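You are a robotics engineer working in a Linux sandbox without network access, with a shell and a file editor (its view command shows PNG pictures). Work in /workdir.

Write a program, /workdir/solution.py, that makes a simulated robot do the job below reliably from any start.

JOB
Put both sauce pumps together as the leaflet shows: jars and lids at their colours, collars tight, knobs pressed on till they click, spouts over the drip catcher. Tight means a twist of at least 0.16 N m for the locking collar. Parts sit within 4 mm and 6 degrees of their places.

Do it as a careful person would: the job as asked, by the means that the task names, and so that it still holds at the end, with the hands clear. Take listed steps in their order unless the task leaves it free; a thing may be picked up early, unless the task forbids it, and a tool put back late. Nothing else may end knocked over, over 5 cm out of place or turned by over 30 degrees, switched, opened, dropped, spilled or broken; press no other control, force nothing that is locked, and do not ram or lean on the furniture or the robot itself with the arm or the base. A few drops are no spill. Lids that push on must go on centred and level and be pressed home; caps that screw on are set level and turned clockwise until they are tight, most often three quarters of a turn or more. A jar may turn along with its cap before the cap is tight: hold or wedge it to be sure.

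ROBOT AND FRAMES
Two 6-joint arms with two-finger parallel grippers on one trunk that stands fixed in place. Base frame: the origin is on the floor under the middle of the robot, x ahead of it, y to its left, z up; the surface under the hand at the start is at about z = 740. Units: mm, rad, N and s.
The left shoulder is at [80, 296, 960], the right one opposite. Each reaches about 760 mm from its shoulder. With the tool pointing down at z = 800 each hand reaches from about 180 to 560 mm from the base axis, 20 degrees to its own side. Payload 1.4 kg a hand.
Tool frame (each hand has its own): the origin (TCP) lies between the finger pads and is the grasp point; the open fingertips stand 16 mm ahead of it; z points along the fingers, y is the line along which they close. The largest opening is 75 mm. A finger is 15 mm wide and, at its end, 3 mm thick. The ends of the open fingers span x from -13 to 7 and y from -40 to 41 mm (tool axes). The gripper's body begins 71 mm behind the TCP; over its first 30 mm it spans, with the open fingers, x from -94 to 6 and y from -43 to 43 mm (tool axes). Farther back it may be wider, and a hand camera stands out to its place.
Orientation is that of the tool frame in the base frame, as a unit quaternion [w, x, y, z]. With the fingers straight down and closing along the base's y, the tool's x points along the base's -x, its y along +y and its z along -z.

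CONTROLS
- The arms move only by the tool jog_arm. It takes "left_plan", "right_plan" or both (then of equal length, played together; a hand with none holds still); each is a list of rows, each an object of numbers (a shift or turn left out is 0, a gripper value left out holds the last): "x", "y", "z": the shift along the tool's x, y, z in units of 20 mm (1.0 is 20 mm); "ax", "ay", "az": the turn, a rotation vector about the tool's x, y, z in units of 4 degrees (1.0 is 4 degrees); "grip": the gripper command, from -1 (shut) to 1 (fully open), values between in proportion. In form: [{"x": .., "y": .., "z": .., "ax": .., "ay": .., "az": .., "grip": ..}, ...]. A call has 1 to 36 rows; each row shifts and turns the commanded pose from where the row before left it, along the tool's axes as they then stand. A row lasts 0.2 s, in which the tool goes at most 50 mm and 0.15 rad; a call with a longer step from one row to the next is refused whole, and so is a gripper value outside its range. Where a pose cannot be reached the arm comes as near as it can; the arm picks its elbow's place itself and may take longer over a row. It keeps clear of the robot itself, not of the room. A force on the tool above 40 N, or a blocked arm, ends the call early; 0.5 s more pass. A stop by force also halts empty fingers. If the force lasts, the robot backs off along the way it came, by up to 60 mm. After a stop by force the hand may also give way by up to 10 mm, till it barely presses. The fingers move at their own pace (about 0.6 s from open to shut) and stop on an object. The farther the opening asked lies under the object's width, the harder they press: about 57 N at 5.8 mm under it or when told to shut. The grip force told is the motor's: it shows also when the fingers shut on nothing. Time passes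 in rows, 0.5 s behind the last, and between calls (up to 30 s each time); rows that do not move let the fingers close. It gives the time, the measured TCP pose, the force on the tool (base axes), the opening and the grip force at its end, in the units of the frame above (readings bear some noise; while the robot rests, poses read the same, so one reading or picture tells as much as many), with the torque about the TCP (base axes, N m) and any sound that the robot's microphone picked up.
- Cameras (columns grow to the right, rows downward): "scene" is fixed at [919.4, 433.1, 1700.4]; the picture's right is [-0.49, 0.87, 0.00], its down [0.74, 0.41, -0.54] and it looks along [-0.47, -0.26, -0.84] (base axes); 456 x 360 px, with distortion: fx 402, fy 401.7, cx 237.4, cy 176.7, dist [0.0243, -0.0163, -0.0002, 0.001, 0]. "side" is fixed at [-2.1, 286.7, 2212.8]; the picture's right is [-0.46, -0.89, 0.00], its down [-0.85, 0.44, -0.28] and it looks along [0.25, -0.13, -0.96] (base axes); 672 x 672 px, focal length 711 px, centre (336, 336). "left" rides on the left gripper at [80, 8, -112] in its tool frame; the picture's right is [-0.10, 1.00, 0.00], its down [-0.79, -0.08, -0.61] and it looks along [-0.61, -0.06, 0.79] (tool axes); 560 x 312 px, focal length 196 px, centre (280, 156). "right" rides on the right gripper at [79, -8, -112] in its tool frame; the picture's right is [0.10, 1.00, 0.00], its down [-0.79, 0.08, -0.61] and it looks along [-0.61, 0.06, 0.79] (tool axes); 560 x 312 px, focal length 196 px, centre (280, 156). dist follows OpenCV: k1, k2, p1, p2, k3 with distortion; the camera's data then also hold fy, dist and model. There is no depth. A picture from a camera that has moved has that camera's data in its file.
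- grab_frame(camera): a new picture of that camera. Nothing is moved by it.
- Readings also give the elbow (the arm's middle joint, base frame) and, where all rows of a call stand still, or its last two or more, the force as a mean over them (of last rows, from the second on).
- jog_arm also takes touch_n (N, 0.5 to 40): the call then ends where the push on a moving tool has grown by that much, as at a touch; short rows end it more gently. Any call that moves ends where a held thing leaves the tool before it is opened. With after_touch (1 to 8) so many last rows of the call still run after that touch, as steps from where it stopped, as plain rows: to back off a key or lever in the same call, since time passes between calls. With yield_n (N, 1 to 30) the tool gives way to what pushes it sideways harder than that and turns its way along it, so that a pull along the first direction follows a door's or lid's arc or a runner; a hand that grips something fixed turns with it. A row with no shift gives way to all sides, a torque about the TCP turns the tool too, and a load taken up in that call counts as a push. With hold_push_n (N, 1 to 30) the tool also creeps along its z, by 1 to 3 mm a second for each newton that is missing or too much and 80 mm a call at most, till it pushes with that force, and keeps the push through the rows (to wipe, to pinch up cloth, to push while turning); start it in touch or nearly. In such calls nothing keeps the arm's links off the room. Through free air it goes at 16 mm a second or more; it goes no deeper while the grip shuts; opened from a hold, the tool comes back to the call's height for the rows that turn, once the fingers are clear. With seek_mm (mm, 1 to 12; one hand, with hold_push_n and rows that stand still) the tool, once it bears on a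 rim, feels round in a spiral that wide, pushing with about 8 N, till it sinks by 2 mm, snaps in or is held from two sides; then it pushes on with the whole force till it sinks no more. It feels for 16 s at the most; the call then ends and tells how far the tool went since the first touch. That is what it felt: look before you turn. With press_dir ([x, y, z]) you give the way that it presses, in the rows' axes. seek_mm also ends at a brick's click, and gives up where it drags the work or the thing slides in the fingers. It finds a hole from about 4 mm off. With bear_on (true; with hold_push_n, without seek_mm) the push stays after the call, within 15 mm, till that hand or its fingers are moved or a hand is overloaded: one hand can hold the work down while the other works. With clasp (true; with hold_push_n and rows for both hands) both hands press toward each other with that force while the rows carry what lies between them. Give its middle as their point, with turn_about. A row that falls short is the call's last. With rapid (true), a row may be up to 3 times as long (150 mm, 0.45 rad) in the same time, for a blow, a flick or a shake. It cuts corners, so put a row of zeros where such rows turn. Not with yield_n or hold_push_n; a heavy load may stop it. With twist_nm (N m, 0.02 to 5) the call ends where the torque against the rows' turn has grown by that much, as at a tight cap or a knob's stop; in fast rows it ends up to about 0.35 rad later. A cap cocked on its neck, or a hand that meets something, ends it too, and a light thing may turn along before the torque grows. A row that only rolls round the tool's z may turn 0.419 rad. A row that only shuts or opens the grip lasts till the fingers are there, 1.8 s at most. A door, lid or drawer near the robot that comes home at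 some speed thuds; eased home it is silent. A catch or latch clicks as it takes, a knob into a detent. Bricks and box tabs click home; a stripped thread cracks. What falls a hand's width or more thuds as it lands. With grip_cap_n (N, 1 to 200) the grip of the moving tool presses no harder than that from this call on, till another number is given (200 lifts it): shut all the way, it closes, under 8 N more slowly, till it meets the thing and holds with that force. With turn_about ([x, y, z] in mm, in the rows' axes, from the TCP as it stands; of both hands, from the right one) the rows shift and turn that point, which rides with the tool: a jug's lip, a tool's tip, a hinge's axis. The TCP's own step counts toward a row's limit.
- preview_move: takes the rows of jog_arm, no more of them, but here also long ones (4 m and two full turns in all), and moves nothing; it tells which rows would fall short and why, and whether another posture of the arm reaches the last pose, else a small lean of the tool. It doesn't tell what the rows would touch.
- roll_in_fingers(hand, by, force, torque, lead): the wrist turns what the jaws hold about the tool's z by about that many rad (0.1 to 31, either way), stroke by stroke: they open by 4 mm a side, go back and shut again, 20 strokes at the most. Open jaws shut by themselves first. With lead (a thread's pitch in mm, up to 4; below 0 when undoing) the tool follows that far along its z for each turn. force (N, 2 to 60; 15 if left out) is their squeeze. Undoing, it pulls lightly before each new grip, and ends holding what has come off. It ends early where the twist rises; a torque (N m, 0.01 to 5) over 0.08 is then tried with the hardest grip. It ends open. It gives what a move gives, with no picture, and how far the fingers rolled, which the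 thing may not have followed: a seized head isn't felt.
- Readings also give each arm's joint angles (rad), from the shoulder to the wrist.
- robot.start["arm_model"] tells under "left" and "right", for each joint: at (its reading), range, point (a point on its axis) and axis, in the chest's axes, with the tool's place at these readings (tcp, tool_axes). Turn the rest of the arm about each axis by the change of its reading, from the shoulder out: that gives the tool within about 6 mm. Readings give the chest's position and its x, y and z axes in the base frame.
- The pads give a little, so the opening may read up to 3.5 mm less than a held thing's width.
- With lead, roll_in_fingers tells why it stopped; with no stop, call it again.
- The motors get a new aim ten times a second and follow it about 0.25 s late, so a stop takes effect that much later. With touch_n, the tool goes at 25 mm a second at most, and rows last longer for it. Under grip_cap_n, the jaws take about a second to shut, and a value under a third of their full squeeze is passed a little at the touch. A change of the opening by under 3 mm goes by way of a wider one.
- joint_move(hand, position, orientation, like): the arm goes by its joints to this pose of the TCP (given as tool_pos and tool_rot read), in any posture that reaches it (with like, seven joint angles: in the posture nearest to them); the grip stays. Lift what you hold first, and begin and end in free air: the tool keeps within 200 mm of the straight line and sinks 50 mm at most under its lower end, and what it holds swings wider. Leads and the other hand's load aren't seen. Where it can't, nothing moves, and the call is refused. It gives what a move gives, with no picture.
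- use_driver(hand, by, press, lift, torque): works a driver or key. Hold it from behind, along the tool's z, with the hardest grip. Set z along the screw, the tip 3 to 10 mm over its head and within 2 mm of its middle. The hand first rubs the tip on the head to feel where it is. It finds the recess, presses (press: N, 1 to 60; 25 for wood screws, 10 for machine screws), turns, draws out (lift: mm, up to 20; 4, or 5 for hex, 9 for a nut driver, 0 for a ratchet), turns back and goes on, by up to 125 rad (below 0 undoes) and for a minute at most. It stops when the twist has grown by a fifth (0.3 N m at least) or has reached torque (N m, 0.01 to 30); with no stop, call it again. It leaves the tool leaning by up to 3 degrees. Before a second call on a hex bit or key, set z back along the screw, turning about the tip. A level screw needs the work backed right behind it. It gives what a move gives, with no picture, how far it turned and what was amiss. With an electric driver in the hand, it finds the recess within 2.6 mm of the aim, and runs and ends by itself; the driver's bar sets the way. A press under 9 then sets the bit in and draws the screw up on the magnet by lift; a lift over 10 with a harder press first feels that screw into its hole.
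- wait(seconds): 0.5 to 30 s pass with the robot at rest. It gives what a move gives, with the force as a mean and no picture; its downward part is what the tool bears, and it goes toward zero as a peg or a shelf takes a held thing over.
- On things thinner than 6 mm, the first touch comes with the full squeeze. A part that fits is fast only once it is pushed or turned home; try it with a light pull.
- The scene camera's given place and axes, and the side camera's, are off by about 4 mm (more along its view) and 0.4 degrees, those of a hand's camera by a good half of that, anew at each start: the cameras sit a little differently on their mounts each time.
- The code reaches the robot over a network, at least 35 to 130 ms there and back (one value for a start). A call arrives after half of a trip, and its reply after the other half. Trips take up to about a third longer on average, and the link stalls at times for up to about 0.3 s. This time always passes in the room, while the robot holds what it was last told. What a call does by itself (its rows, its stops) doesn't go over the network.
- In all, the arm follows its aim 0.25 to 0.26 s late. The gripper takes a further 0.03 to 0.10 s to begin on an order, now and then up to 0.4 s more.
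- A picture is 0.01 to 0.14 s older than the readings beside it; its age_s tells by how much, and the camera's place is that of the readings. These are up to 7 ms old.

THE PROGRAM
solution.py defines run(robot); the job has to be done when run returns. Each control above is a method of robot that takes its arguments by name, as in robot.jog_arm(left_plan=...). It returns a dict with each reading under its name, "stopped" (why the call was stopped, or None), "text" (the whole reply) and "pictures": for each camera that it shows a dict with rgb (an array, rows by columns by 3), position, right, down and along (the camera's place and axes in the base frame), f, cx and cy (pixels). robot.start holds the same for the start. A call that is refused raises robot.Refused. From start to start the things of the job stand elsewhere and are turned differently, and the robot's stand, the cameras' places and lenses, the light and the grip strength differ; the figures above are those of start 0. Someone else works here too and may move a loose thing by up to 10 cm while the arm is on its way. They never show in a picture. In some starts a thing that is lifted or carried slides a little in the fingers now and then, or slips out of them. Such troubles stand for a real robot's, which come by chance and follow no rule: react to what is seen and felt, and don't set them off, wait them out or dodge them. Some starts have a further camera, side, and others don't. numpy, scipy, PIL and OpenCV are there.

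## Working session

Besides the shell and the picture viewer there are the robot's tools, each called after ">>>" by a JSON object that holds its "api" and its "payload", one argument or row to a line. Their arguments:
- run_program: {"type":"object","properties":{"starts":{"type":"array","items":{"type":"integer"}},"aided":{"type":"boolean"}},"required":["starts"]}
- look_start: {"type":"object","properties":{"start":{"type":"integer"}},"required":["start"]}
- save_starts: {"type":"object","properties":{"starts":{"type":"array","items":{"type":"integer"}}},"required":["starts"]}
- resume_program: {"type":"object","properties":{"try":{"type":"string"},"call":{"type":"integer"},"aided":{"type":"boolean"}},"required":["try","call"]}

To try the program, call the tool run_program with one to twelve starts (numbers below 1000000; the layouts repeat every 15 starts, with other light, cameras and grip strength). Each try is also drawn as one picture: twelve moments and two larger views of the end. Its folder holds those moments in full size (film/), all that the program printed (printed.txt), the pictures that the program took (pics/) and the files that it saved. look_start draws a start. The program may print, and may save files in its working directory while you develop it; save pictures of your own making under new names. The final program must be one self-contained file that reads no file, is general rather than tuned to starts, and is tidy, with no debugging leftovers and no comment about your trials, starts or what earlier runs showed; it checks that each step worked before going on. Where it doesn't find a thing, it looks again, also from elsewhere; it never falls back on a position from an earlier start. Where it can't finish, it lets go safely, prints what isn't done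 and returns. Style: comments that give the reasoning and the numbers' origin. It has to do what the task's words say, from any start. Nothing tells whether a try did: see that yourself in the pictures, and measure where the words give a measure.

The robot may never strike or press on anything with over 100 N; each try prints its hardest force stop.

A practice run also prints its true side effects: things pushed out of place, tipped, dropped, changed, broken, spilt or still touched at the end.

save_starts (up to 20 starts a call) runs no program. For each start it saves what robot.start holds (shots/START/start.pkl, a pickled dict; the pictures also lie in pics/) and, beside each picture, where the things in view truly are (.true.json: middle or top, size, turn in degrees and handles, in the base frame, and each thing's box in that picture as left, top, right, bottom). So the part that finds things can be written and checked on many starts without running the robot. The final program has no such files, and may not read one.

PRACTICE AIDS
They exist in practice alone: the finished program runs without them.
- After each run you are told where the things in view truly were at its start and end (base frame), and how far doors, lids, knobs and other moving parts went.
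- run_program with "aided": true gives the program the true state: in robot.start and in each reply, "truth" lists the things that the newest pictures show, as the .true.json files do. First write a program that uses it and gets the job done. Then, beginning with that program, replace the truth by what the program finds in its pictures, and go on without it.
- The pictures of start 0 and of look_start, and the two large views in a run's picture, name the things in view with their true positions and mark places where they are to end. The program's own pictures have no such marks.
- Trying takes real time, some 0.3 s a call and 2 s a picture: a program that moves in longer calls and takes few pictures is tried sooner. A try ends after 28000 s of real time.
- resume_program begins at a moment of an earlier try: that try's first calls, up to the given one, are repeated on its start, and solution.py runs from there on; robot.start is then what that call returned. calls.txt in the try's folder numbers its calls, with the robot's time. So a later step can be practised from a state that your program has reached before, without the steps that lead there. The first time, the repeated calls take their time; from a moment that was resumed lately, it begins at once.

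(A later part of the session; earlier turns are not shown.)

```bash
cd /workdir; cat src/view.py src/hand.py src/arm.py
```

```text
# ---------------------------------------------------------------- pictures and edge fitting

GAMMA = 1.5


def lookup(image, uv):
    """Bilinear samples of a float image at points of any array shape (..., 2)."""
    flat = np.ascontiguousarray(uv, np.float32).reshape(-1, uv.shape[-2], 2)
    out = cv2.remap(image, flat, None, cv2.INTER_LINEAR, borderMode=cv2.BORDER_REPLICATE)
    return out.reshape(uv.shape[:-1] + image.shape[2:])


def ramp(value, low, high):
    return np.clip((value - low) / (high - low), 0, 1).astype(np.float32)


def camera_pose(data):
    return frame(data['position'], nearest_rotation(np.array([data['right'], data['down'], data['along']]).T))


class Picture(Node):
    """One picture of a hand camera, with its edges."""

    def __init__(self, data):
        self.rgb = np.asarray(data['rgb'])
        self.f = float(data['f'])
        self.centre = np.array([data['cx'] - 0.5, data['cy'] - 0.5])  # pixel indices count from the first one's middle
        super().__init__(camera_pose(data))
        self.height, self.width = self.rgb.shape[:2]
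        self.covered = np.zeros(self.rgb.shape[:2], bool)
        # Edges are placed on the light's own scale, where blur is even-handed, and then scaled by the brightness
        # round about, so that the edges of black parts count as well.
        level = self.rgb.astype(np.float32) / 128 + 0.03
        tone = cv2.GaussianBlur(level ** GAMMA, (0, 0), 0.6)
        gain = 64 / GAMMA * cv2.GaussianBlur(tone, (0, 0), 4) ** (0.5 / GAMMA - 1)
        self.gx = cv2.Scharr(tone, cv2.CV_32F, 1, 0, scale=1 / 32) * gain
        self.gy = cv2.Scharr(tone, cv2.CV_32F, 0, 1, scale=1 / 32) * gain
        self.fields, self.tints = {}, {}

    def project(self, p):
        return p[..., :2] / np.maximum(p[..., 2:], 1.0) * self.f + self.centre

    def rays(self, uv):
        xy = (np.asarray(uv, float) - self.centre) / self.f
        return np.concatenate([xy, np.ones(xy.shape[:-1] + (1,))], -1)

    def shows(self, p, border=2):
        uv = self.project(p)
        ok = (p[:, 2] > 20) & (uv.min(1) > border) & (uv[:, 0] < self.width - 1 - border) & (uv[:, 1] < self.height - 1 - border)
        at = np.rint(uv[ok]).astype(int)
        ok[ok] = ~self.covered[at[:, 1], at[:, 0]]
        return ok

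    def field(self, blur):
        """Thin edges as (cos, sin) of twice their normal's angle. Clutter of all directions averages to zero in it."""
        if not self.fields:
            xx, yy, xy = [(a * b).sum(2) / 3 for a, b in ((self.gx, self.gx), (self.gy, self.gy), (self.gx, self.gy))]
            strength = np.sqrt(xx + yy)
            thin = np.maximum(strength - cv2.GaussianBlur(strength, (0, 0), 1.6) - 0.15, 0)
            scale = thin / (thin + 1.2) / (xx + yy + 1e-6) * ~self.covered
            self.fields[0] = np.dstack([(xx - yy) * scale, 2 * xy * scale]).astype(np.float32)
        if blur not in self.fields:
            self.fields[blur] = cv2.GaussianBlur(self.fields[0], (0, 0), blur) * np.float32(math.hypot(1, blur / 0.8))
        return self.fields[blur]

    def tint(self, name, blur=0):
        """How much each pixel has a tint, from 0 to 1. Steel and white parts are like the table in hue, so 'grey' is
        whatever is busy or black, and 'bright' is a narrow band that is lighter than what lies round it."""
        tints = self.tints
        if not tints:
            r, g, b = cv2.GaussianBlur(self.rgb, (0, 0), 0.8).astype(np.float32).transpose(2, 0, 1) + 8
            top = np.maximum(np.maximum(r, g), b)
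            tints['red', 0] = ramp((r - np.maximum(g, b)) / top, 0.3, 0.5)
            tints['yellow', 0] = ramp((np.minimum(r, g) - b) / top, 0.3, 0.45)
            tints['green', 0] = ramp((g - r) / top, 0.15, 0.27) * ramp((g - b) / top, -0.1, -0.03)
            plain = 1 - cv2.dilate(np.maximum(tints['red', 0], tints['yellow', 0]), np.ones((5, 5)))
            tints['black', 0] = ramp(top / np.percentile(top[~self.covered], 55), 0.72, 0.5) * plain
            # The green channel is used, where the mat is about as light as the table.
            busy = cv2.GaussianBlur(np.hypot(self.gx[..., 1], self.gy[..., 1]), (0, 0), 1.5)
            tints['grey', 0] = np.maximum(ramp(busy, 1.3, 4) * plain, tints['black', 0])
            floor = cv2.morphologyEx(g, cv2.MORPH_OPEN, cv2.getStructuringElement(cv2.MORPH_ELLIPSE, (13, 13)))
            tints['bright', 0] = ramp(g / floor, 1.05, 1.6) * plain
        if (name, blur) not in tints:
            tints[name, blur] = cv2.GaussianBlur(tints[name, 0], (0, 0), blur)
        return tints[name, blur]


class Edges:
    """The edges of a shape that a picture should show if the shape has the pose T in the camera's frame."""

    def __init__(self, picture, shape, T, others=(), most=500):
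        self.picture = picture
        eye = inv(T)[:3, 3]
        p, t = shape.outline(eye)
        ok = picture.shows(apply(T, p))
        ok[ok] = shape.visible(p[ok], eye)
        for other, U in others:
            if ok.any():
                ok[ok] = ~other.blocks(apply(inv(U) @ T, p[ok]), inv(U)[:3, 3], 0.3)
        self.index = np.flatnonzero(ok)
        self.slack = shape.slack * picture.f / np.linalg.norm(eye)
        if len(self.index) > most:
            self.index = self.index[np.linspace(0, len(self.index) - 1, most).astype(int)]
        self.p, self.t = p[self.index], t[self.index]
        self.place(T)

    def place(self, T):
        """Sets the pixels, their normals, their weights and how they move with a nudge of T."""
        pic, R = self.picture, T[:3, :3]
        c = apply(T, self.p)
        z = np.maximum(c[:, 2], 1.0)
        D = np.zeros((len(c), 2, 3))
        D[:, 0, 0] = D[:, 1, 1] = pic.f / z
        D[:, :, 2] = -pic.f * c[:, :2] / z[:, None] ** 2
        D = D @ R
        self.uv = pic.project(c)
        self.J = np.concatenate([D, np.cross(self.p[:, None, :], D)], 2)
        d = np.einsum('nij,nj->ni', D, self.t)
        length = np.linalg.norm(d, axis=1) + 1e-9
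        self.normal = np.stack([-d[:, 1], d[:, 0]], 1) / length[:, None]
        self.across = np.einsum('ni,nij->nj', self.normal, self.J)
        self.weight = np.minimum(length * z / pic.f, 1.0)  # an edge seen end-on counts for little
        self.double = np.stack([self.normal[:, 0] ** 2 - self.normal[:, 1] ** 2, 2 * self.normal.prod(1)], 1)

    def moved(self, steps):
        return (np.float32(steps) @ np.float32(self.J.reshape(-1, 6).T)).reshape(len(steps), -1, 2) + np.float32(self.uv)

    def scores(self, steps, blur):
        """Summed agreement with the picture's edges after each of the nudges."""
        seen = lookup(self.picture.field(blur), self.moved(steps))
        return seen.reshape(len(steps), -1) @ (self.double * self.weight[:, None]).ravel().astype(np.float32)

    def territory(self):
        """How far each point may look to either side before an edge belongs to a parallel neighbour."""
        n, uv = self.normal.astype(np.float32), self.uv.astype(np.float32)
        t = n[:, ::-1] * np.float32([1, -1])
        across, along = n @ uv.T - (n * uv).sum(1)[:, None], t @ uv.T - (t * uv).sum(1)[:, None]
        near = (np.abs(along) < np.minimum(3 * np.abs(across), 4)) & (np.abs(n @ n.T) > 0.9) & (np.abs(across) > 0.8)
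        return (np.where(near & (across < 0), across / 2, -99).max(1), np.where(near & (across > 0), across / 2, 99).min(1))

    def match(self, reach, territory=None):
        """For each point the offset (pixels along its normal) of the best edge within reach, and that edge's worth."""
        s = np.arange(-reach - 1, reach + 1.01, 0.5)
        at = self.uv[:, None, :] + s[None, :, None] * self.normal[:, None, :]
        gx, gy = lookup(self.picture.gx, at), lookup(self.picture.gy, at)
        nx, ny = self.normal[:, 0, None, None], self.normal[:, 1, None, None]
        across = np.sqrt(((gx * nx + gy * ny) ** 2).mean(2))
        whole = np.sqrt((gx * gx + gy * gy).mean(2)) + 1e-6
        mid = across[:, 1:-1]
        peak = (mid >= across[:, :-2]) & (mid > across[:, 2:])
        if territory is not None:
            peak &= (s[1:-1] > territory[0][:, None] - 0.25) & (s[1:-1] < territory[1][:, None] + 0.25)
        worth = peak * mid ** 2 / (mid ** 2 + 6) * (mid / whole[:, 1:-1]) ** 6
        k = (worth * mid ** 0.3 * np.exp(-0.5 * (s[1:-1] / reach * 1.5) ** 2)).argmax(1)
        n = np.arange(len(k))
        a, b, c = across[n, k], across[n, k + 1], across[n, k + 2]
        return s[k + 1] + 0.25 * np.clip((a - c) / np.minimum(a - 2 * b + c, -1e-6), -1, 1), worth[n, k]


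class Core(Edges):
    """Points inside a see-through shape, where the picture should be busy. They guide the search and no more."""

    tint = 'grey'

    def __init__(self, picture, points, along, T, others):
        ok = picture.shows(apply(T, points))
        for other, U in others:
            ok[ok] = ~other.blocks(apply(inv(U) @ T, points[ok]), inv(U)[:3, 3], 0.3)
        self.picture, self.p, self.t = picture, points[ok], along[ok]
        self.place(T)

    def scores(self, steps, blur):
        return lookup(self.picture.tint(self.tint, max(blur, 1.4)), self.moved(steps)) @ np.float32(self.weight)


class Gleam(Core):
    """The bright band along a polished tube. The tube's outline mirrors the table and is hard to see, but the
    ceiling is mirrored where the surface faces half way between the eye and straight up."""

    tint = 'bright'

    def __init__(self, picture, points, along, radius, T, others):
        to_eye = inv(T)[:3, 3] - points
        up = (picture.T @ T)[2, :3]
        facing = to_eye / np.linalg.norm(to_eye, axis=1, keepdims=True) + up
        facing -= (facing * along).sum(1, keepdims=True) * along
        lit = (np.abs(along @ up) < 0.75) & (np.linalg.norm(facing, axis=1) > 0.3)
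        points = points + radius * facing / (np.linalg.norm(facing, axis=1, keepdims=True) + 1e-9)
        super().__init__(picture, points[lit], along[lit], T, others)
        self.width = radius * picture.f / np.linalg.norm(to_eye, axis=1).mean()
        self.slack = 0.15 * self.width

    def match(self, reach, territory=None):
        s = np.arange(-reach - 0.5, reach + 0.51, 0.5)
        wide = np.arange(-math.ceil(reach + 1.6 * self.width), math.ceil(reach + 1.6 * self.width) + 0.1, 0.5)
        light = lookup(np.float32(self.picture.rgb[..., 1]), self.uv[:, None] + wide[:, None] * self.normal[:, None]) + 8
        inner, outer = [np.exp(-0.5 * ((wide[:, None] - s) / (k * self.width)) ** 2) for k in (0.35, 0.9)]
        rise = (light @ (inner / inner.sum(0))) / (light @ (outer / outer.sum(0))) - 1
        k, n = rise[:, 1:-1].argmax(1), np.arange(len(rise))
        a, b, c = rise[n, k], rise[n, k + 1], rise[n, k + 2]
        worth = (b >= np.maximum(a, c)) * ramp(b, 0.02, 0.12)
        return s[k + 1] + 0.25 * np.clip((a - c) / np.minimum(a - 2 * b + c, -1e-6), -1, 1), worth


def cues(picture, shape, T, others, most):
    """All that one picture should show of a shape."""
    found = [Edges(picture, shape, T, others, most // 2 if shape.tube else most)]
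    if shape.tube:
        found.append(Gleam(picture, *shape.tube, T, others))
    if shape.core:
        found.append(Core(picture, *shape.core, T, others))
    return [cue for cue in found if len(cue.p) >= 10]


class Fit:
    """Where a shape is, from a guess T and that guess's covariance. A view is a picture, the pose of T's frame in
    that camera's frame, and the other shapes with their poses there."""

    def __init__(self, views, shape, T, covariance, draws=1500):
        self.views, self.shape = views, shape
        self.T, self.score, self.count = T, 0.0, 0.0
        self.guess, self.prior = T, np.linalg.inv(covariance)
        self.search(covariance, draws)
        self.refine()

    def search(self, covariance, draws):
        """Coarse to fine: draw nudges, keep the best few, draw again round them, until they agree within a pixel."""
        root = np.linalg.cholesky(covariance)
        random = np.random.default_rng(0)
        for _ in range(2):
            most = 160 if len(self.views) == 1 else 90
            edges = [e for picture, C, others in self.views for e in cues(picture, self.shape, C @ self.T, others, most)]
            if not edges:
                return
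            offset = gap(self.guess, self.T)
            steps = random.standard_normal((draws, 6)) @ root.T
            steps[0] = 0
            across = np.vstack([e.across for e in edges])
            for round_ in range(7):
                scatter = math.sqrt(np.mean((across @ np.cov(steps.T) * across).sum(1)))
                if scatter < 0.6:
                    break
                blur = 0.7 if scatter < 2.5 else 1.4 if scatter < 7 else 2.8
                total = steps + offset
                worth = agreement(edges, steps, blur) - 0.003 * ((total @ self.prior) * total).sum(1)
                best = steps[np.argsort(-worth)[:24]]
                width = 0.4 * np.linalg.cholesky(np.cov(best.T) + 0.01 * np.cov(steps.T) + 1e-4 * covariance)
                steps = np.vstack([best, np.repeat(best, 16, 0) + random.standard_normal((384, 6)) @ width.T])
                if round_ >= 3:
                    steps = np.vstack([best[:1], best[0] + 0.7 * (steps - steps.mean(0))])
            self.T = nudge(self.T, steps[0])
            if np.abs(across @ steps[0]).max() < 6:
                return
            root, draws = root * 0.35, 400

    def refine(self):
        """Least squares on the nearest edges, with less and less patience for those far off."""
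        most = 500 if len(self.views) == 1 else 250
        self.seen = [(cue, C) for picture, C, others in self.views
                     for cue in cues(picture, self.shape, C @ self.T, others, most) if type(cue) is not Core]
        if not self.seen:
            return
        territory = [e.territory() for e, _ in self.seen]
        slack = np.hstack([np.full(len(e.p), e.slack) for e, _ in self.seen])
        for reach in (2.5, 2, 1.5, 1.5, 1.5):
            off, worth = np.hstack([e.match(reach + round(2 * e.slack) / 2, t if reach < 2.5 else None)
                                    for (e, _), t in zip(self.seen, territory)])
            A, weight = np.vstack([e.across for e, _ in self.seen]), np.hstack([e.weight for e, _ in self.seen])
            step = np.zeros(6)
            for _ in range(3):
                w = weight * worth / (1 + ((off - A @ step) / (0.4 * reach + 1.5 * slack)) ** 2) ** 2
                # Neighbouring points err alike (bevels, blur), so a whole part is trusted like 40 points of 0.5 pixel.
                w *= min(0.4, 40 * len(self.views) / max(w.sum(), 1)) / (0.5 + slack) ** 2
                H, g = (A.T * w) @ A, (A.T * w) @ off
                step = np.linalg.solve(H + self.prior, g - self.prior @ gap(self.guess, self.T))
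            self.T = nudge(self.T, step)
            for e, C in self.seen:
                e.place(C @ self.T)
        self.information, self.pull = H, g - H @ step
        self.found = worth * np.exp(-0.5 * ((off - A @ step) / (0.8 + slack)) ** 2)
        self.count = float(weight.sum())
        self.score = float(weight @ self.found) / self.count
        self.surprise = math.sqrt(gap(self.guess, self.T) @ self.prior @ gap(self.guess, self.T))


def agreement(edges, steps, blur):
    """Mean agreement of several pictures' edges with the shape's after each of the nudges."""
    return sum(e.scores(steps, blur) for e in edges) / sum(e.weight.sum() for e in edges)


# ---------------------------------------------------------------- the hand's own shape

# A finger in the tool's frame, traced in the hand camera's pictures: at each z its thickness and its far edge. Its
# near face is flat.
FINGER_Z = np.array([-57.0, -46, -36, -20, -4, 8, 14, 16])
FINGER_THICK = np.array([25.0, 23.3, 18.8, 11.8, 6.8, 5.0, 3.8, 3.2])
FINGER_FAR = np.array([-94.0, -92, -63, -39, -24, -16, -10.5, -8])
FINGER_NEAR, FINGER_TIP = 6.0, 16.0


def finger_points():
    """Points on one finger, from its pad outward, each with the room that it is to keep: little at the tip."""
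    points = []
    for z in (16, 13, 9, 5, 0, -6, -13, -20, -28, -37, -46, -57, -66):
        far, thick, room = np.interp(z, FINGER_Z, FINGER_FAR), np.interp(z, FINGER_Z, FINGER_THICK), 1.2 + 0.06 * (16 - z)
        for x in np.linspace(far, FINGER_NEAR, math.ceil((FINGER_NEAR - far) / (3.5 + 0.09 * (16 - z))) + 1):
            points += [(x, y, z, room) for y in np.linspace(room, max(thick, room), 2 + (thick > 12))]
    return np.array(points)


def body_points():
    """The same for the gripper's body (a box), the motor, the camera and its stalk (round bars)."""
    box = np.stack(np.meshgrid(np.linspace(-92, 4, 9), np.linspace(-42, 42, 8), np.linspace(-100, -62, 4)), -1)
    points = [(*p, 9) for p in box.reshape(-1, 3) if abs(p[0] + 44) > 45 or abs(p[1]) > 40 or p[2] > -63]
    for a, b, radius in (((-44, 0, -100), (-44, 0, -190), 44), ((86, -16, -120), (86, 16, -120), 37), ((80, 0, -127), (0, 0, -127), 22)):
        points += [(*p, radius) for p in spread(a, b, 15)]
    return np.array(points)


FINGER_POINTS, BODY_POINTS = finger_points(), body_points()
# The corners that come lowest when the tool is tilted, with their room.
HAND_CORNERS = np.array([(x, s * y, z, room) for s in (-1, 1) for x, y, z, room in (
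    (6, 12, 16, 1.2), (-8, 12, 16, 1.2), (-16, 12, 8, 1.7), (-92, 42, -46, 5), (-92, 42, -62, 9), (86, 16, -120, 37))])


def hand_points(opening):
    """Points on the whole hand (tool axes), with their room in a fourth column."""
    finger = FINGER_POINTS + [0, opening / 2, 0, 0]
    return np.vstack([finger, finger * [1, -1, 1, 1], BODY_POINTS])


def finger_lines(opening):
    """The three edges of each finger that the camera sees: near outer, near inner and far inner."""
    near, inner = np.full(8, FINGER_NEAR), np.full(8, opening / 2 + 0.8)
    return np.array([[np.stack([x, side * y, FINGER_Z], 1) for x, y in
                      ((near, inner + FINGER_THICK - 1.6), (near, inner), (FINGER_FAR, inner))] for side in (-1, 1)])


def hand_mask(picture, mount, opening):
    """The pixels that the hand itself covers."""
    mask = np.zeros((picture.height, picture.width), np.uint8)
    for finger in finger_lines(opening):
        uv = picture.project(apply(inv(mount), finger))
        for k in range(7):
            cv2.fillConvexPoly(mask, cv2.convexHull(np.rint(uv[:, k:k + 2].reshape(-1, 2) * 8).astype(np.int32)), 1, shift=3)
    rack = picture.project(apply(inv(mount), [(6, -68, -58), (6, 68, -58)]))
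    cv2.fillConvexPoly(mask, np.int32([*rack, *(rack[::-1] + [0, picture.height])]), 1)
    return cv2.dilate(mask, np.ones((5, 5), np.uint8)) > 0


class Fingers:
    """The fingers' outline as a shape to fit: it tells where the camera truly sits on the hand."""

    slack, core, tube = 0.0, None, None

    def __init__(self, opening):
        # The edges that stand out against the room, as traced: (z, outer y beyond the pad) and (z, far x).
        outer = [(14, 3.0), (8, 4.2), (-4, 6.05), (-20, 11), (-36, 18), (-48, 23), (-57, 24.2)]
        far = [(13, -10.5), (6, -17), (-4, -23.9), (-16, -31.2), (-28, -39), (-40, -48)]
        pieces = []
        for s in (-1, 1):
            lines = [[(FINGER_NEAR, s * (opening / 2 + y), z) for z, y in outer],
                     [(5.8, s * (opening / 2 + y), FINGER_TIP) for y in (1.3, 2.3)]]
            if opening > 25:
                lines.append([(x, s * (opening / 2 + 0.78), z) for z, x in far])
            pieces += [(np.array(a), np.array(b)) for line in lines for a, b in zip(line, line[1:])]
        self.points = np.array([a + (b - a) * (k + 0.5) / 4 for a, b in pieces for k in range(4)])
        self.along = np.array([unit(b - a) for a, b in pieces for _ in range(4)])

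    def outline(self, eye):
        return self.points, self.along

    def visible(self, points, eye):
        return np.ones(len(points), bool)


# ---------------------------------------------------------------- moving an arm

# A joint comes to rest short of its command by this much (rad), when moved down and up: its friction.
LAG = np.array([[-4, -13, -11, -6, -7, -5], [4, 13, 6, 7.5, 7, 6]]) / 1000
LEVER = np.array([400, 450, 330, 240, 170, 60])  # mm that the tool and its load move for one rad of each joint

# Why the true tool is not where it is read, as (usual value, spread); all are refined from the pictures.
OFFSET, FLEX, PLAY, BASE, WOBBLE = slice(0, 6), slice(6, 12), slice(12, 18), slice(18, 24), slice(24, 30)
ARM_USUAL = np.concatenate([np.radians([0, 0, -0.5, 0.7, 0, 0]),  # joint zeros
                            np.radians([0, 0.05, 0.22, 0.55, 0.3, 0.3]),  # give under gravity, per N m
                            np.radians([-0.17, -0.03, 0, -0.03, -0.08, 0]),  # play, taken up against the motor
                            np.zeros(12)])  # the arm's foot, and a rest that changes with the posture
ARM_SPREAD = np.concatenate([np.radians([1.0, 1.0, 1.5, 2.0, 1.3, 1.5]), np.radians([0.01, 0.05, 0.2, 0.4, 0.5, 0.4]),
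                             np.radians([0.05, 0.04, 0.05, 0.06, 0.06, 0.06]),
                             [3, 3, 3, 0.004, 0.004, 0.004], [0.9, 0.9, 0.9, 0.003, 0.003, 0.003]])


class Trouble(Exception):
    """A step did not go as planned; the caller looks again and tries anew."""


class Lost(Trouble):
    """A thing is not where it was thought to be."""

    def __init__(self, thing):
        super().__init__(f'the {thing.name} was lost from sight')
        self.thing = thing


class Arm:
    """One arm. Poses that go in and out are true ones; the readings' error and the joints' lag are made up for here."""

    def __init__(self, robot, hand):
        self.robot, self.hand = robot, hand
        self.error = ARM_USUAL.copy()
        self.lag = np.zeros(6)  # command less reading
        self.usual = LAG.copy()  # the lags that this arm has shown of late; they change with posture and load
        self.aim, self.sure = None, False  # the commanded pose, and whether it is known for certain
        self.held, self.heard, self.parked = None, set(), True
        self.take(robot.start)
        self.mount = Node(inv(self.read) @ camera_pose(robot.start['pictures'][hand]))  # where the camera sits on the hand
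        self.last_q = self.q  # the posture for which the wobble was last known

    def correct(self, step):
        self.error = self.error + step

    def take(self, reply):
        self.reply = reply
        self.width = float(reply[self.hand + '_grip_width'])
        self.force = np.array(reply[self.hand + '_contact_force'], float)
        self.read = frame(reply[self.hand + '_tool_pos'], quat_to_matrix(reply[self.hand + '_tool_rot']))
        self.q = inverse(self.hand, self.read)
        self.heard.update(sound for sound in ('snap', 'click', 'thud') if sound in str(reply.get('heard')))
        if 'now the measured one' in (reply.get('stopped') or ''):
            self.aim = self.read
        if self.aim is not None:
            self.lag = inverse(self.hand, self.aim) - self.q

    def joint_terms(self, q, lag):
        return np.hstack([np.eye(6), np.diag(gravity_torque(self.hand, q)), np.diag(np.tanh(lag / 0.003))])

    def foot(self):
        base = frame(arm_base(self.hand))
        return nudge(base, self.error[BASE]) @ inv(base)

    def pose(self):
        """Where the tool truly is."""
        q = self.q + self.joint_terms(self.q, self.lag) @ self.error[:18]
        return self.foot() @ nudge(forward(self.hand, q)[0], self.error[WOBBLE])

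    def sensitivity(self):
        """How pose() changes with each term of the error."""
        return np.hstack([tool_jacobian(self.hand, self.q) @ self.joint_terms(self.q, self.lag),
                          adjoint(inv(self.read) @ frame(arm_base(self.hand))), np.eye(6)])

    def joints_for(self, T):
        """The joint readings at which the tool truly has the pose T, but for the joints' play."""
        true = inverse(self.hand, inv(self.foot()) @ T @ inv(nudge(np.eye(4), self.error[WOBBLE])))
        q = true - self.joint_terms(true, np.zeros(6)) @ self.error[:18]
        return true - self.joint_terms(q, np.zeros(6)) @ self.error[:18]

    def play(self, lag):
        return self.error[PLAY] * np.tanh(lag / 0.003)

    def jog(self, rows, **options):
        self.take(self.robot.jog_arm(**{self.hand + '_plan': rows}, **options))
        return self.reply['stopped']

    def usual_aim(self):
        return forward(self.hand, self.q + np.clip(self.lag, *self.usual))[0]

    def lose_aim(self):
        """After a call in which the robot chose its own way, the commanded pose can only be guessed."""
        self.aim, self.sure = self.usual_aim(), False

    def resync(self):
        """Makes the commanded pose known again; for free air only."""
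        self.aim, self.sure = self.usual_aim(), True
        self.take(self.robot.joint_move(hand=self.hand, position=[float(v) for v in self.aim[:3, 3]],
                                        orientation=[float(v) for v in matrix_to_quat(self.aim[:3, :3])]))

    def rows_to(self, commands):
        """Rows that lead the commanded pose through the given ones, within the limits of 50 mm and 0.15 rad a row."""
        rows = []
        for T in commands:
            whole = gap(self.aim, T)
            n = max(1, math.ceil(max(np.linalg.norm(whole[:3]) / 49, np.linalg.norm(whole[3:]) / 0.148)))
            for k in range(n):
                step = gap(self.aim, T) / (n - k)
                self.aim = nudge(self.aim, step)
                rows.append(dict(zip(('x', 'y', 'z', 'ax', 'ay', 'az'),
                                     map(float, np.concatenate([step[:3] / 20, np.degrees(step[3:]) / 4])))))
        return rows

    def twist(self):
        """The torque (N m) that meets a clockwise turn, as seen from above."""
        return float(self.reply[self.hand + '_torque'][2])

    def run(self, rows, **options):
        for first in range(0, len(rows), 36):
            stopped = self.jog(rows[first:first + 36], **options)
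            if stopped and options:
                return stopped
            if stopped or any('out of reach' in key and key.startswith(self.hand) for key in self.reply):
                self.lose_aim()
                raise Trouble(f'the {self.hand} arm was stopped: {stopped or "out of reach"}')

    def follow(self, path, opening=None, still=0, share=1.0, touching=False, **options):
        """Goes through true tool poses, one to a row. Each command leads by the lag that its joint will have; a joint
        is not turned back for less than 0.3 mm. The lags that show at the end of a free move are learnt."""
        lag = np.clip(self.lag, *(self.usual + [[-0.004], [0.004]]))
        middle, first = self.usual.mean(0), self.q
        at, sense, commands = self.q + self.play(self.lag), np.sign(lag - middle), []
        for T in path:
            way = self.joints_for(T) - at
            moving = np.abs(way) * LEVER > np.where(way * sense > 0, 0.1, 0.3)
            at, sense = at + way * moving, np.where(moving, np.sign(way), sense)
            lag = np.where(moving, middle + share * sense * (self.usual[1] - middle), lag)
            commands.append(forward(self.hand, at + lag - self.play(lag))[0])
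        rows = self.rows_to(commands) + [{'x': 0.0} for _ in range(still)]
        if opening is not None:
            rows[0]['grip'] = float(opening / 37.5 - 1)
        stopped = self.run(rows, **options)
        if still and not touching:
            surplus = self.lag - np.where(sense > 0, self.usual[1], self.usual[0])
            news = np.clip(surplus, -0.012, 0.012) * ((np.abs(self.q - first) > 0.004) | (surplus * sense > 0))
            self.usual = np.clip(self.usual + news * np.where([sense < 0, sense > 0], 0.45, 0.2), LAG - 0.018, LAG + 0.018)
        return stopped

    def go(self, *stops, pace=20.0, still=1, touching=False):
        """Straight lines through true poses, at about pace mm a row."""
        path = []
        for A, B in zip((self.pose(),) + stops, stops):
            n = max(1, math.ceil(length(gap(A, B)) / pace))
            path += [between(A, B, (k + 1) / n) for k in range(n)]
        self.follow(path, still=still, touching=touching)

    def miss(self, T, point=(0, 0, 0)):
        """How far (room axes) a point of the tool is from where it would be at the pose T."""
        return apply(self.pose(), point) - apply(T, point)

    def settle(self, T, within, point=(0, 0, 0), tries=4):
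        """Creeps up on the pose T till the point (tool axes) is within so many mm along each of the room's axes.
        Reversals are made a little short, since a joint is easy to move on, and hard to take back."""
        for _ in range(tries):
            if np.linalg.norm(self.miss(T, point) / within) < 1 and np.linalg.norm(gap(self.pose(), T)[3:]) < 0.015:
                return
            self.follow([T], share=0.8, still=2)

    def circle(self, radius):
        """Leads the command round a level circle and back; the soft arm follows it by a few millimetres."""
        middle = self.aim
        self.run(self.rows_to([shifted(middle, radius * rot_z(a)[:, 0]) for a in range(0, 405, 45)] + [middle] * 2))

    def press(self, point, depth, done=lambda: False):
        """Pushes straight down, by 3 mm of command (about 1.2 N) at a time. A leaning arm swerves under load, so the
        point of the tool is steered back after each step. Ends with the load taken off."""
        start = self.pose()
        for _ in range(0, depth, 3):
            if done():
                break
            self.run(self.rows_to([shifted(self.aim, -3 * UP - 0.8 * self.miss(start, point) * [1, 1, 0])] * 2))
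            note('press', self.miss(start, point), self.force, self.heard)
        self.follow([self.pose()], still=1, touching=True)

    def set_grip(self, opening, squeeze=200):
        self.jog([{'grip': float(opening / 37.5 - 1)}], grip_cap_n=squeeze)
```

```bash
cd /workdir; cat src/parts.py src/grips.py src/world.py
```

```text
# ---------------------------------------------------------------- the parts

# Sizes were measured in close pictures. Each part's frame has its origin under its middle, z up, y to the back.
TABLE, MAT = 740.0, 8.0
POCKET_X, POCKET_Y, POCKET_FLOOR = 50.2, 31.3, 10.0
TRAY_Y, TRAY_FLOOR = -61.0, 7.0
BARREL_Y, RISER_Y = 20.0, -28.0


def outline_of(corners):
    return list(zip(corners, corners[1:] + corners[:1]))


STAND = Shape([prism(0, 31.55, 95, 61.95, 0, 52), prism(0, -61.95, 95, 31.55, 0, 13)],
              [prism(s * POCKET_X, POCKET_Y, 28.5, 53.4, POCKET_FLOOR, 52) for s in (-1, 1)]
              + [prism(0, TRAY_Y, 82.5, 27.3, TRAY_FLOOR, 13)], step=3.1,
              lines=[line for s in (-1, 1) for line in outline_of(
                  [(s * x, -30.4, z) for x, z in ((20, 32.5), (80, 32.5), (80, 48), (20, 48))])])
JAR = Shape([prism(0, 0, 26.7, 51.7, 0, 85, 6.5)], [prism(0, 0, 24.3, 49.3, 3, 85, 5)], step=2.6)
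LID = Shape([prism(0, 0, 28, 53, 0.5, 9)], [disc(0, BARREL_Y, 15.7, 0.5, 9), disc(0, RISER_Y, 10.1, 0.5, 9)], step=2.1)
BODY = Shape([prism(0, 0, 23, 48, 0, 7.3, 8), disc(0, BARREL_Y, 14.8, 7.3, 104), disc(0, RISER_Y, 9.5, 7.3, 92.3)],
             [disc(0, BARREL_Y, 10.8, 10, 104), disc(0, RISER_Y, 5.8, 60, 92.3)], step=2.1)
CATCHER = Shape([prism(0, 0, 79.5, 24.6, 0, 18, 7)], [prism(0, 0, 77.5, 22.6, 2, 18, 6)], step=2.6)
PLUNGER = Shape([disc(0, 0, 10.4, 0, 16), disc(0, 0, 4.9, 16, 89)], step=2.1)
BALL = Shape([], bars=[((0, 0, 0), (0, 0, 0), 6.9)])
SPRING = Shape([disc(0, 0, 10.1, -22.2, 22.2)], step=1.6, slack=0.4,
               core=(np.array([(x, y, z) for x in (-7, 7) for y in (-7, 7) for z in np.linspace(-22, 22, 20)]), np.ones((80, 3)) / 3 ** 0.5))
COLLAR = Shape([disc(0, 0, 19.9, 0, 18.7)], [disc(0, 0, 5.7, 15.5, 18.7)], step=1.6)
KNOB = Shape([disc(0, 0, 9, 0, 13.5), disc(0, 0, 15.2, 13.5, 22.3)], step=1.6)
SPOUT_AXIS = np.array([(0, 0, 0), (0, 0, 34)] + [(0, -14 + 14 * math.cos(a), 48 + 14 * math.sin(a)) for a in np.linspace(0, math.pi / 2, 4)]
                      + [(0, -57 - 8 * math.sin(a), 54 + 8 * math.cos(a)) for a in np.linspace(0, math.pi / 2, 3)] + [(0, -65, 42)])
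SPOUT_LEGS = list(zip(SPOUT_AXIS, SPOUT_AXIS[1:]))
SPOUT = Shape([disc(0, 0, 5.4, 0, 24), disc(0, 0, 9, 24, 28), disc(0, 0, 5.9, 28, 34), disc(0, -65, 5.9, 42, 54)],
              bars=[(a, b, 5.9) for a, b in SPOUT_LEGS[1:-1]], step=1.6,
              tube=(np.vstack([spread(a, b, 1.0) for a, b in SPOUT_LEGS]),
                    np.array([unit(b - a) for a, b in SPOUT_LEGS for _ in spread(a, b, 1.0)]), 5.7))
PLUNGER_HOLDERS = [(-116.7, 105.6), (-46.7, 105.6)]
SPOUT_HOLDERS = [(42.7, 116.6), (114.4, 116.6)]
LID_RAILS = [(105.5, -74.8), (105.5, 68.3)]
SMALL_MAT = Shape([prism(0, 0, 150, 150, 0, MAT)] + [disc(x, y, 14.4, MAT, 18.7) for x, y in PLUNGER_HOLDERS]
                  + [disc(x, -40, 6.7, MAT, 19.5) for x in (-116.4, -56.4)]
                  + [disc(x, y, 10, MAT, 33) for x, y in SPOUT_HOLDERS],
                  [disc(x, y, 5.8, 10, 33) for x, y in SPOUT_HOLDERS]
                  + [disc(x, y, 10.9, MAT, 18.7) for x, y in PLUNGER_HOLDERS], step=4.1)
LID_MAT = Shape([prism(0, 0, 150, 150, 0, MAT)]
                + [prism(x, y + s * 42.5, 36, 4, MAT, 19.5) for x, y in LID_RAILS for s in (-1, 1)], step=4.1)
LEAFLET = Shape([prism(0, 0, 210, 149.5, -2, 0)], step=8.0,
                lines=[((x, -142.5, 0), (x, 119.5, 0)) for x in (-101, 0, 101)] + [((-202, y, 0), (202, y, 0)) for y in (-55.5, 32, 119.5)])


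class Kind:
    """What is known of a kind of part: how many there are, its tint, and the poses in which it rests on level ground,
    each with the turn about the vertical after which it looks the same (0 if it is round). It is set down in the first."""

    def __init__(self, name, count, shape, tint, rests, round_=False, step=4.0):
        self.name, self.count, self.shape, self.tint, self.rests, self.round = name, count, shape, tint, rests, round_
        self.cloud, self.step = shape.surface(step), step
        self.set_down = rests[:2 if name in ('spring', 'spout') else 1]
        # A spout that is held upright can't be laid flat; it is leant over as far as the hand goes, and let fall the rest.
        self.topples = [(lifted(5.5, rot_y(s * 58)), 360) for s in (-1, 1)] if name == 'spout' else []
        self.least_score = 0.3 if name in ('leaflet', 'spring') else 0.4


def lifted(z, R=None):
    return frame((0, 0, z), R)


LEVEL = np.eye(4)
FIXED = ('small mat', 'lid mat', 'leaflet')
KINDS = {k.name: k for k in [
    Kind('small mat', 1, SMALL_MAT, 'green', [(LEVEL, 360)]),
    Kind('lid mat', 1, LID_MAT, 'green', [(LEVEL, 360)]),
    Kind('leaflet', 1, LEAFLET, 'grey', [(lifted(142, rot_x(66)), 360)], step=10.0),
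    Kind('stand', 1, STAND, 'grey', [(LEVEL, 360)]),
    *[Kind(colour + ' jar', 1, JAR, colour, [(LEVEL, 180)]) for colour in ('red', 'yellow')],
    *[Kind(colour + ' lid', 1, LID, colour, [(LEVEL, 360), (lifted(12), 360)]) for colour in ('red', 'yellow')],
    Kind('catcher', 1, CATCHER, 'black', [(LEVEL, 180)]),
    Kind('body', 2, BODY, 'grey', [(LEVEL, 360)], step=3.0),
    Kind('plunger', 2, PLUNGER, 'grey', [(LEVEL, 0)], True, 3.0),
    Kind('ball', 2, BALL, 'grey', [(lifted(7), 0)], True, 3.0),
    Kind('spring', 2, SPRING, 'grey', [(lifted(22.5), 0), (lifted(10.4, rot_y(90)), 180)], True, 3.0),
    Kind('collar', 2, COLLAR, 'grey', [(LEVEL, 0)], True, 3.0),
    Kind('knob', 2, KNOB, 'grey', [(LEVEL, 0)], True, 3.0),
    Kind('spout', 2, SPOUT, 'grey', [(lifted(10.8, rot_y(s * 95)), 360) for s in (-1, 1)], step=3.0)]}


# ---------------------------------------------------------------- how each part can be held

X_AXIS, Y_AXIS = np.eye(3)[:2]
PITCHES = np.arange(-22, 22) * 90 / 11  # these steps take in 33 degrees, the most that the hand can lean at table level
# Where on the pads a part may lie, as x, z and a cost: low parts can only be had by the tips, or by one corner.
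DEEP, MIDWAY = [(-3, 2, 0)], [(-3, 5, 0), (-2, 9, 0.15), (-8, 9, 0.25)]
BY_TIPS = [(-2, 9, 0), (-2, 11, 0.15), (-8, 9.5, 0.2), (2, 11, 0.25), (-8, 11, 0.4), (3, 12.3, 0.7)]


def hold(point, axis, width, pads, spare=18.0, cost=0.0):
    """Grips that close along the axis on the point, coming from all round; they open by spare mm over the width."""
    start = unit(np.cross(axis, Y_AXIS)) if abs(axis[2]) > 0.9 else -UP
    for y in (np.array(axis, float), -np.array(axis, float)):
        for angle in PITCHES:
            z = rot(y * math.radians(angle)) @ start
            for x, depth, extra in pads:
                T = frame(point, np.array([np.cross(y, z), y, z]).T) @ frame((-x, 0, -depth))
                yield T, width, min(width + spare, 75.0), cost + extra


def spins(step=20):
    return [frame(R=rot_z(a)) for a in range(0, 360, step)]


class Grips:
    """The grips of a kind in which the hand touches the part with its pads alone, as tool poses in the part's frame,
    and the turns after which the part is as it was."""

    def __init__(self, name, turns, *holds):
        shape, usable = KINDS[name].shape, []
        ups = np.array([(rest @ turn)[2, :3] for rest in [LEVEL] + [rest for rest, _ in KINDS[name].rests] for turn in turns])
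        for T, width, opening, cost in (grip for grips in holds for grip in grips):
            if (ups @ T[:3, 2]).min() > -0.2:
                continue  # it would come from below, however the part lies
            shut, wide = hand_points(width), hand_points(opening)
            points = np.vstack([shut - [0, 0, 0, 0.8]] + [wide - [0, 0, back, 0] for back in (0, 12, 30)])
            p = apply(T, points[:, :3])
            near = np.linalg.norm(p - shape.middle, axis=1) < shape.radius + points[:, 3]
            if (shape.distance(p[near]) >= points[near, 3]).all():
                usable.append((T, width, opening, cost))
        self.tools, self.widths, self.openings, self.costs = map(np.array, zip(*usable))
        self.turns = np.array(turns)
        # Which of them can take the part from level ground, or leave it there.
        heights = np.array([(rest @ turn)[2] for rest, _ in KINDS[name].rests for turn in turns]) @ self.tools
        self.grounded = ((heights[..., :3] @ HAND_CORNERS[:, :3].T + heights[..., 3:] - HAND_CORNERS[:, 3]).min(2) > -2).any(1)


def all_grips():
    grips = {
        'stand': Grips('stand', [LEVEL], *[hold((0, y, 39), X_AXIS, 43.4, DEEP, cost=abs(y - 20) / 40) for y in (20, 0, 45)]),
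        # In its tray the catcher is too close to the stand's wall for a finger, so it is pinched by its own wall.
        'catcher': Grips('catcher', spins(180), hold((0, 0, 11), Y_AXIS, 49.2, BY_TIPS[:3], 22),
                         *[hold((x, -23.6, 15), Y_AXIS, 2.0, BY_TIPS[:3], 16, 0.1 + abs(x) / 100) for x in (0, -40, 40)],
                         hold((78.5, 0, 15), X_AXIS, 2.0, BY_TIPS[:3], 16, 0.8)),
        'body': Grips('body', [LEVEL], *[hold((0, y, z), rot_z(a)[:, 0], width, MIDWAY[:1], 22, cost) for a in range(0, 180, 15)
                                         for y, z, width, cost in ((BARREL_Y, 97, 29.6, 0), (RISER_Y, 82, 19, 0.6))]),
        'plunger': Grips('plunger', spins(), hold((0, 0, 74), Y_AXIS, 9.8, MIDWAY[:1], 22), hold((0, 0, 50), Y_AXIS, 9.8, BY_TIPS[:1], 22, 0.5)),
        # A ball has one way of being held; it is the ball that may be turned any way.
        'ball': Grips('ball', [spin @ frame(R=rot_y(a)) for spin in spins(10) for a in PITCHES[17:30]],
                      [grip for grip in hold((0, 0, 0), Y_AXIS, 13.8, BY_TIPS, 16) if grip[0][2, 2] < -0.999 and grip[0][1, 1] > 0]),
        'spring': Grips('spring', [spin @ flip for spin in spins() for flip in (LEVEL, frame(R=rot_x(180)))],
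                        [grip for grip in hold((0, 0, 12), Y_AXIS, 20.2, MIDWAY) if grip[0][2, 2] < 0.01 and grip[0][1, 1] > 0]),
        # A collar is screwed on by a roll about the tool's own axis.
        'collar': Grips('collar', spins(), hold((0, 0, 10.5), X_AXIS, 39.6, [(0, 8.5, 0), (-8, 9, 0.2)])),
        'knob': Grips('knob', spins(), hold((0, 0, 18), X_AXIS, 30.4, MIDWAY)),
        # A spout lies on its side, and leans by 5 degrees on its flange. It is put in from above by its top tube, with
        # the hand leaning so that the camera sees the inlet from under the nozzle.
        'spout': Grips('spout', [LEVEL], *[hold((0, 0, z), rot_z(a) @ Y_AXIS, width, BY_TIPS[:4], 16, cost + abs(a) / 20)
                                           for z, width, cost in ((11, 10.8, 0), (6, 10.8, 0.3), (26, 18, 0.8)) for a in (0, -12, 12)],
                       *[hold((0, y, 62), rot_y(a) @ UP, 11.8, BY_TIPS[1:], 18, 0.5) for y in (-27, -35, -43) for a in (-5, 5)],
                       [(T, *rest, cost + 2 * (T[1, 0] > 0) + 6 * (T[1, 2] - 0.7) ** 2)
                        for T, *rest, cost in hold((0, -33, 62), X_AXIS, 11.8, DEEP, 24) if T[2, 2] < -0.7])}
    jar = Grips('red jar', spins(180), *[hold((0, y, 71), X_AXIS, 53.4, DEEP, 20, abs(y) / 60) for y in (0, -25, 25)],
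                *[hold((x, 0, 76), X_AXIS, 2.4, MIDWAY[:1], 20, 2.0) for x in (-25.5, 25.5)],
                *[hold((0, y, 76), Y_AXIS, 2.4, MIDWAY[:1], 20, 2.4) for y in (-50.5, 50.5)])
    lid = Grips('red lid', [LEVEL], *[hold((0, y, 4.7), X_AXIS, 56, BY_TIPS[1:] + [(-2, 12.5, 0.3)], 17, abs(y) / 50) for y in (0, -15, 15)])
    return {**grips, 'red jar': jar, 'yellow jar': jar, 'red lid': lid, 'yellow lid': lid}


# ---------------------------------------------------------------- where things are

class Thing(Node):
    """A part in the room. While it is held, its pose is kept in the frame of that hand's tool."""

    def __init__(self, kind, T):
        super().__init__(T)
        self.kind, self.shape, self.name = kind, kind.shape, kind.name
        self.holder = None
        self.failures = []  # hand, grip and a cost for trying that again
        self.parent = None  # the part that it sits in or on, once it is in its place

    def pose(self):
        return self.T if self.holder is None else self.holder.pose() @ self.T


def own_axes(T, covariance):
    """A covariance given along the room's axes, along the axes of T."""
    A = adjoint(frame(R=T[:3, :3].T))
    return A @ covariance @ A.T


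class World:
    """The arms, the things and the latest pictures, all tied together in one filter."""

    def __init__(self, robot):
        self.robot, self.filter = robot, Filter()
        self.arms = {hand: Arm(robot, hand) for hand in SIDE}
        self.things, self.pictures = [], []
        for arm in self.arms.values():
            self.filter.put(arm, [], np.diag(ARM_SPREAD ** 2))
            self.filter.put(arm.mount, [], variances([2.3, 2.3, 3.0], 0.15))
            self.fit_mount(arm, Picture(robot.start['pictures'][arm.hand]))

    def other(self, arm):
        return next(a for a in self.arms.values() if a is not arm)

    def fit_mount(self, arm, picture):
        """The wide open fingers show where the camera sits."""
        fit = Fit([(picture, np.eye(4), [])], Fingers(arm.width), *self.filter.relation(arm.mount, ORIGIN))
        if fit.score > 0.55:
            self.filter.observe(arm.mount, ORIGIN, fit.T, fit.information, fit.pull)

    def tool_error(self, arm):
        """The terms of the tool pose's error. The wobble is forgotten as the arm leaves the posture it was seen in."""
        kept = np.ones(len(ARM_SPREAD))
        kept[WOBBLE] = math.exp(-np.linalg.norm(arm.q - arm.last_q) / 0.8)
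        arm.error, arm.last_q = arm.error * kept, arm.q
        self.filter.put(arm, [(arm, np.diag(kept))], np.diag((1 - kept ** 2) * ARM_SPREAD ** 2))
        return arm.sensitivity()

    def look(self, arm):
        picture = Picture(self.robot.grab_frame(camera=arm.hand)['pictures'][arm.hand])
        error = adjoint(inv(arm.mount.T)) @ self.tool_error(arm)
        picture.T, picture.arm = arm.pose() @ arm.mount.T, arm
        picture.covered = hand_mask(picture, arm.mount.T, arm.width)
        self.filter.put(picture, [(arm, error), (arm.mount, np.eye(6))], variances(0.15, 0.03))
        self.pictures.append(picture)
        return picture

    def forget_pictures(self):
        while self.pictures:
            self.filter.drop(self.pictures.pop())

    def add(self, kind, T, covariance):
        thing = Thing(kind, T)
        self.things.append(thing)
        self.filter.put(thing, [], covariance)
        return thing

    def remove(self, thing):
        self.things.remove(thing)
        self.filter.drop(thing)

    def put(self, thing, T, covariance, holder=None):
        """Starts afresh on a thing's pose: in the room, or in the frame of the holder's tool."""
        if thing.holder:
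            thing.holder.held = None
        thing.T, thing.holder, thing.parent = T, holder, None
        if holder:
            holder.held = thing
        self.filter.put(thing, [], self.spinless(thing.kind, covariance))

    def tie(self, thing, parent, local, play):
        """The thing has that pose in its parent's frame, but for the play."""
        self.put(thing, parent.T @ local, play)
        self.filter.put(thing, [(parent, adjoint(inv(local)))], self.spinless(thing.kind, play))
        thing.parent = parent

    def family(self, thing):
        """The thing and all that rides on it."""
        return [thing] + [t for child in self.things if child.parent is thing for t in self.family(child)]

    def loosen(self, thing, covariance):
        """The thing may have shifted by so much, and what rides on it along with it."""
        shove = Node(thing.T)
        self.filter.put(shove, [], self.spinless(thing.kind, covariance))
        for member in self.family(thing):
            self.filter.put(member, [(member, np.eye(6)), (shove, adjoint(inv(member.T) @ thing.T))], variances(0, 0))
        self.filter.drop(shove)

    def named(self, name):
        return [thing for thing in self.things if thing.name == name]

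    def in_camera(self, picture, thing):
        return inv(picture.arm.mount.T) @ thing.T if thing.holder is picture.arm else inv(picture.T) @ thing.pose()

    def in_the_way(self, picture, shape, T, but=None):
        """The shapes and poses of the things that may hide a shape at T, all in the picture's frame."""
        middle, others = apply(T, shape.middle), []
        for other in self.things:
            U = self.in_camera(picture, other)
            if other is not but and bar_distance(apply(U, [other.shape.middle]), (0, 0, 0), middle, other.shape.radius)[0] < shape.radius:
                others.append((other.shape, U))
        return others

    def fit(self, picture, thing):
        T, covariance = self.filter.relation(picture.arm.mount if thing.holder else picture, thing)
        return Fit([(picture, np.eye(4), self.in_the_way(picture, thing.shape, T, thing))], thing.shape, T, covariance)

    def accept(self, picture, thing, fit):
        self.filter.observe(picture.arm.mount if thing.holder else picture, thing, fit.T, fit.information, fit.pull)

    def study(self, picture, things=None):
        """Fits the things, the largest first, and takes in the good fits. Gives each thing's fit."""
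        fits = {}
        for thing in sorted(self.things if things is None else things, key=lambda t: -t.shape.radius):
            if thing.holder in (None, picture.arm):
                fit = fits[thing] = self.fit(picture, thing)
                fit.good = fit.count > 20 and fit.score > thing.kind.least_score and fit.surprise < 5
                if fit.good:
                    self.accept(picture, thing, fit)
        return fits

    def mats(self):
        return [thing for thing in self.things if thing.kind.tint == 'green']

    def ground(self, xy):
        """Height of the table or mat at each of the places."""
        z = np.full(len(xy), TABLE)
        for mat in self.mats():
            z[np.abs((xy - mat.T[:2, 3]) @ mat.T[:2, :2]).max(1) < 150] = TABLE + MAT
        return z

    def on_table(self, xy):
        """The table ends a little in front of the mats."""
        return xy[..., 0] > self.mats()[0].T[0, 3] - 203

    def underside(self, kind, T):
        """The ground's heights under the part's lowest points."""
        p = apply(T, kind.cloud)
        return self.ground(p[p[:, 2] < p[:, 2].min() + 6, :2])

    def grounded(self, kind, T):
        """A scanned pose, moved up or down if it has come to lie over other ground."""
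        lowest = apply(T, kind.cloud)[:, 2].min()
        if lowest > TABLE + MAT + 3:
            return T
        return shifted(T, UP * (self.underside(kind, T).mean() - lowest))

    def resting(self, kind, T, mm, deg):
        """Covariance of a resting part's pose. It is level, unless it lies across the edge of a mat."""
        ground = np.hstack([self.underside(kind, shifted(T, (x, y, 0))) for x in (-mm, mm) for y in (-mm, mm)])
        rise, lean = (0.3, 0.15) if np.ptp(ground) == 0 else (0.7 * mm, deg)
        if kind.name == 'spout':
            rise, lean = max(rise, 1.0), max(lean, 2.0)
        middle = frame(apply(T, kind.shape.middle))
        A = adjoint(inv(T) @ middle)
        return self.spinless(kind, A @ variances([mm, mm, rise], [lean, lean, deg]) @ A.T)

    @staticmethod
    def spinless(kind, covariance):
        """A round part's turn about its axis can't be seen and does not matter, so it is held fixed."""
        free = np.array([1, 1, 1, kind.name != 'ball', kind.name != 'ball', not kind.round], float)
        return covariance * np.outer(free, free) + variances(0.01, 0.01)
```

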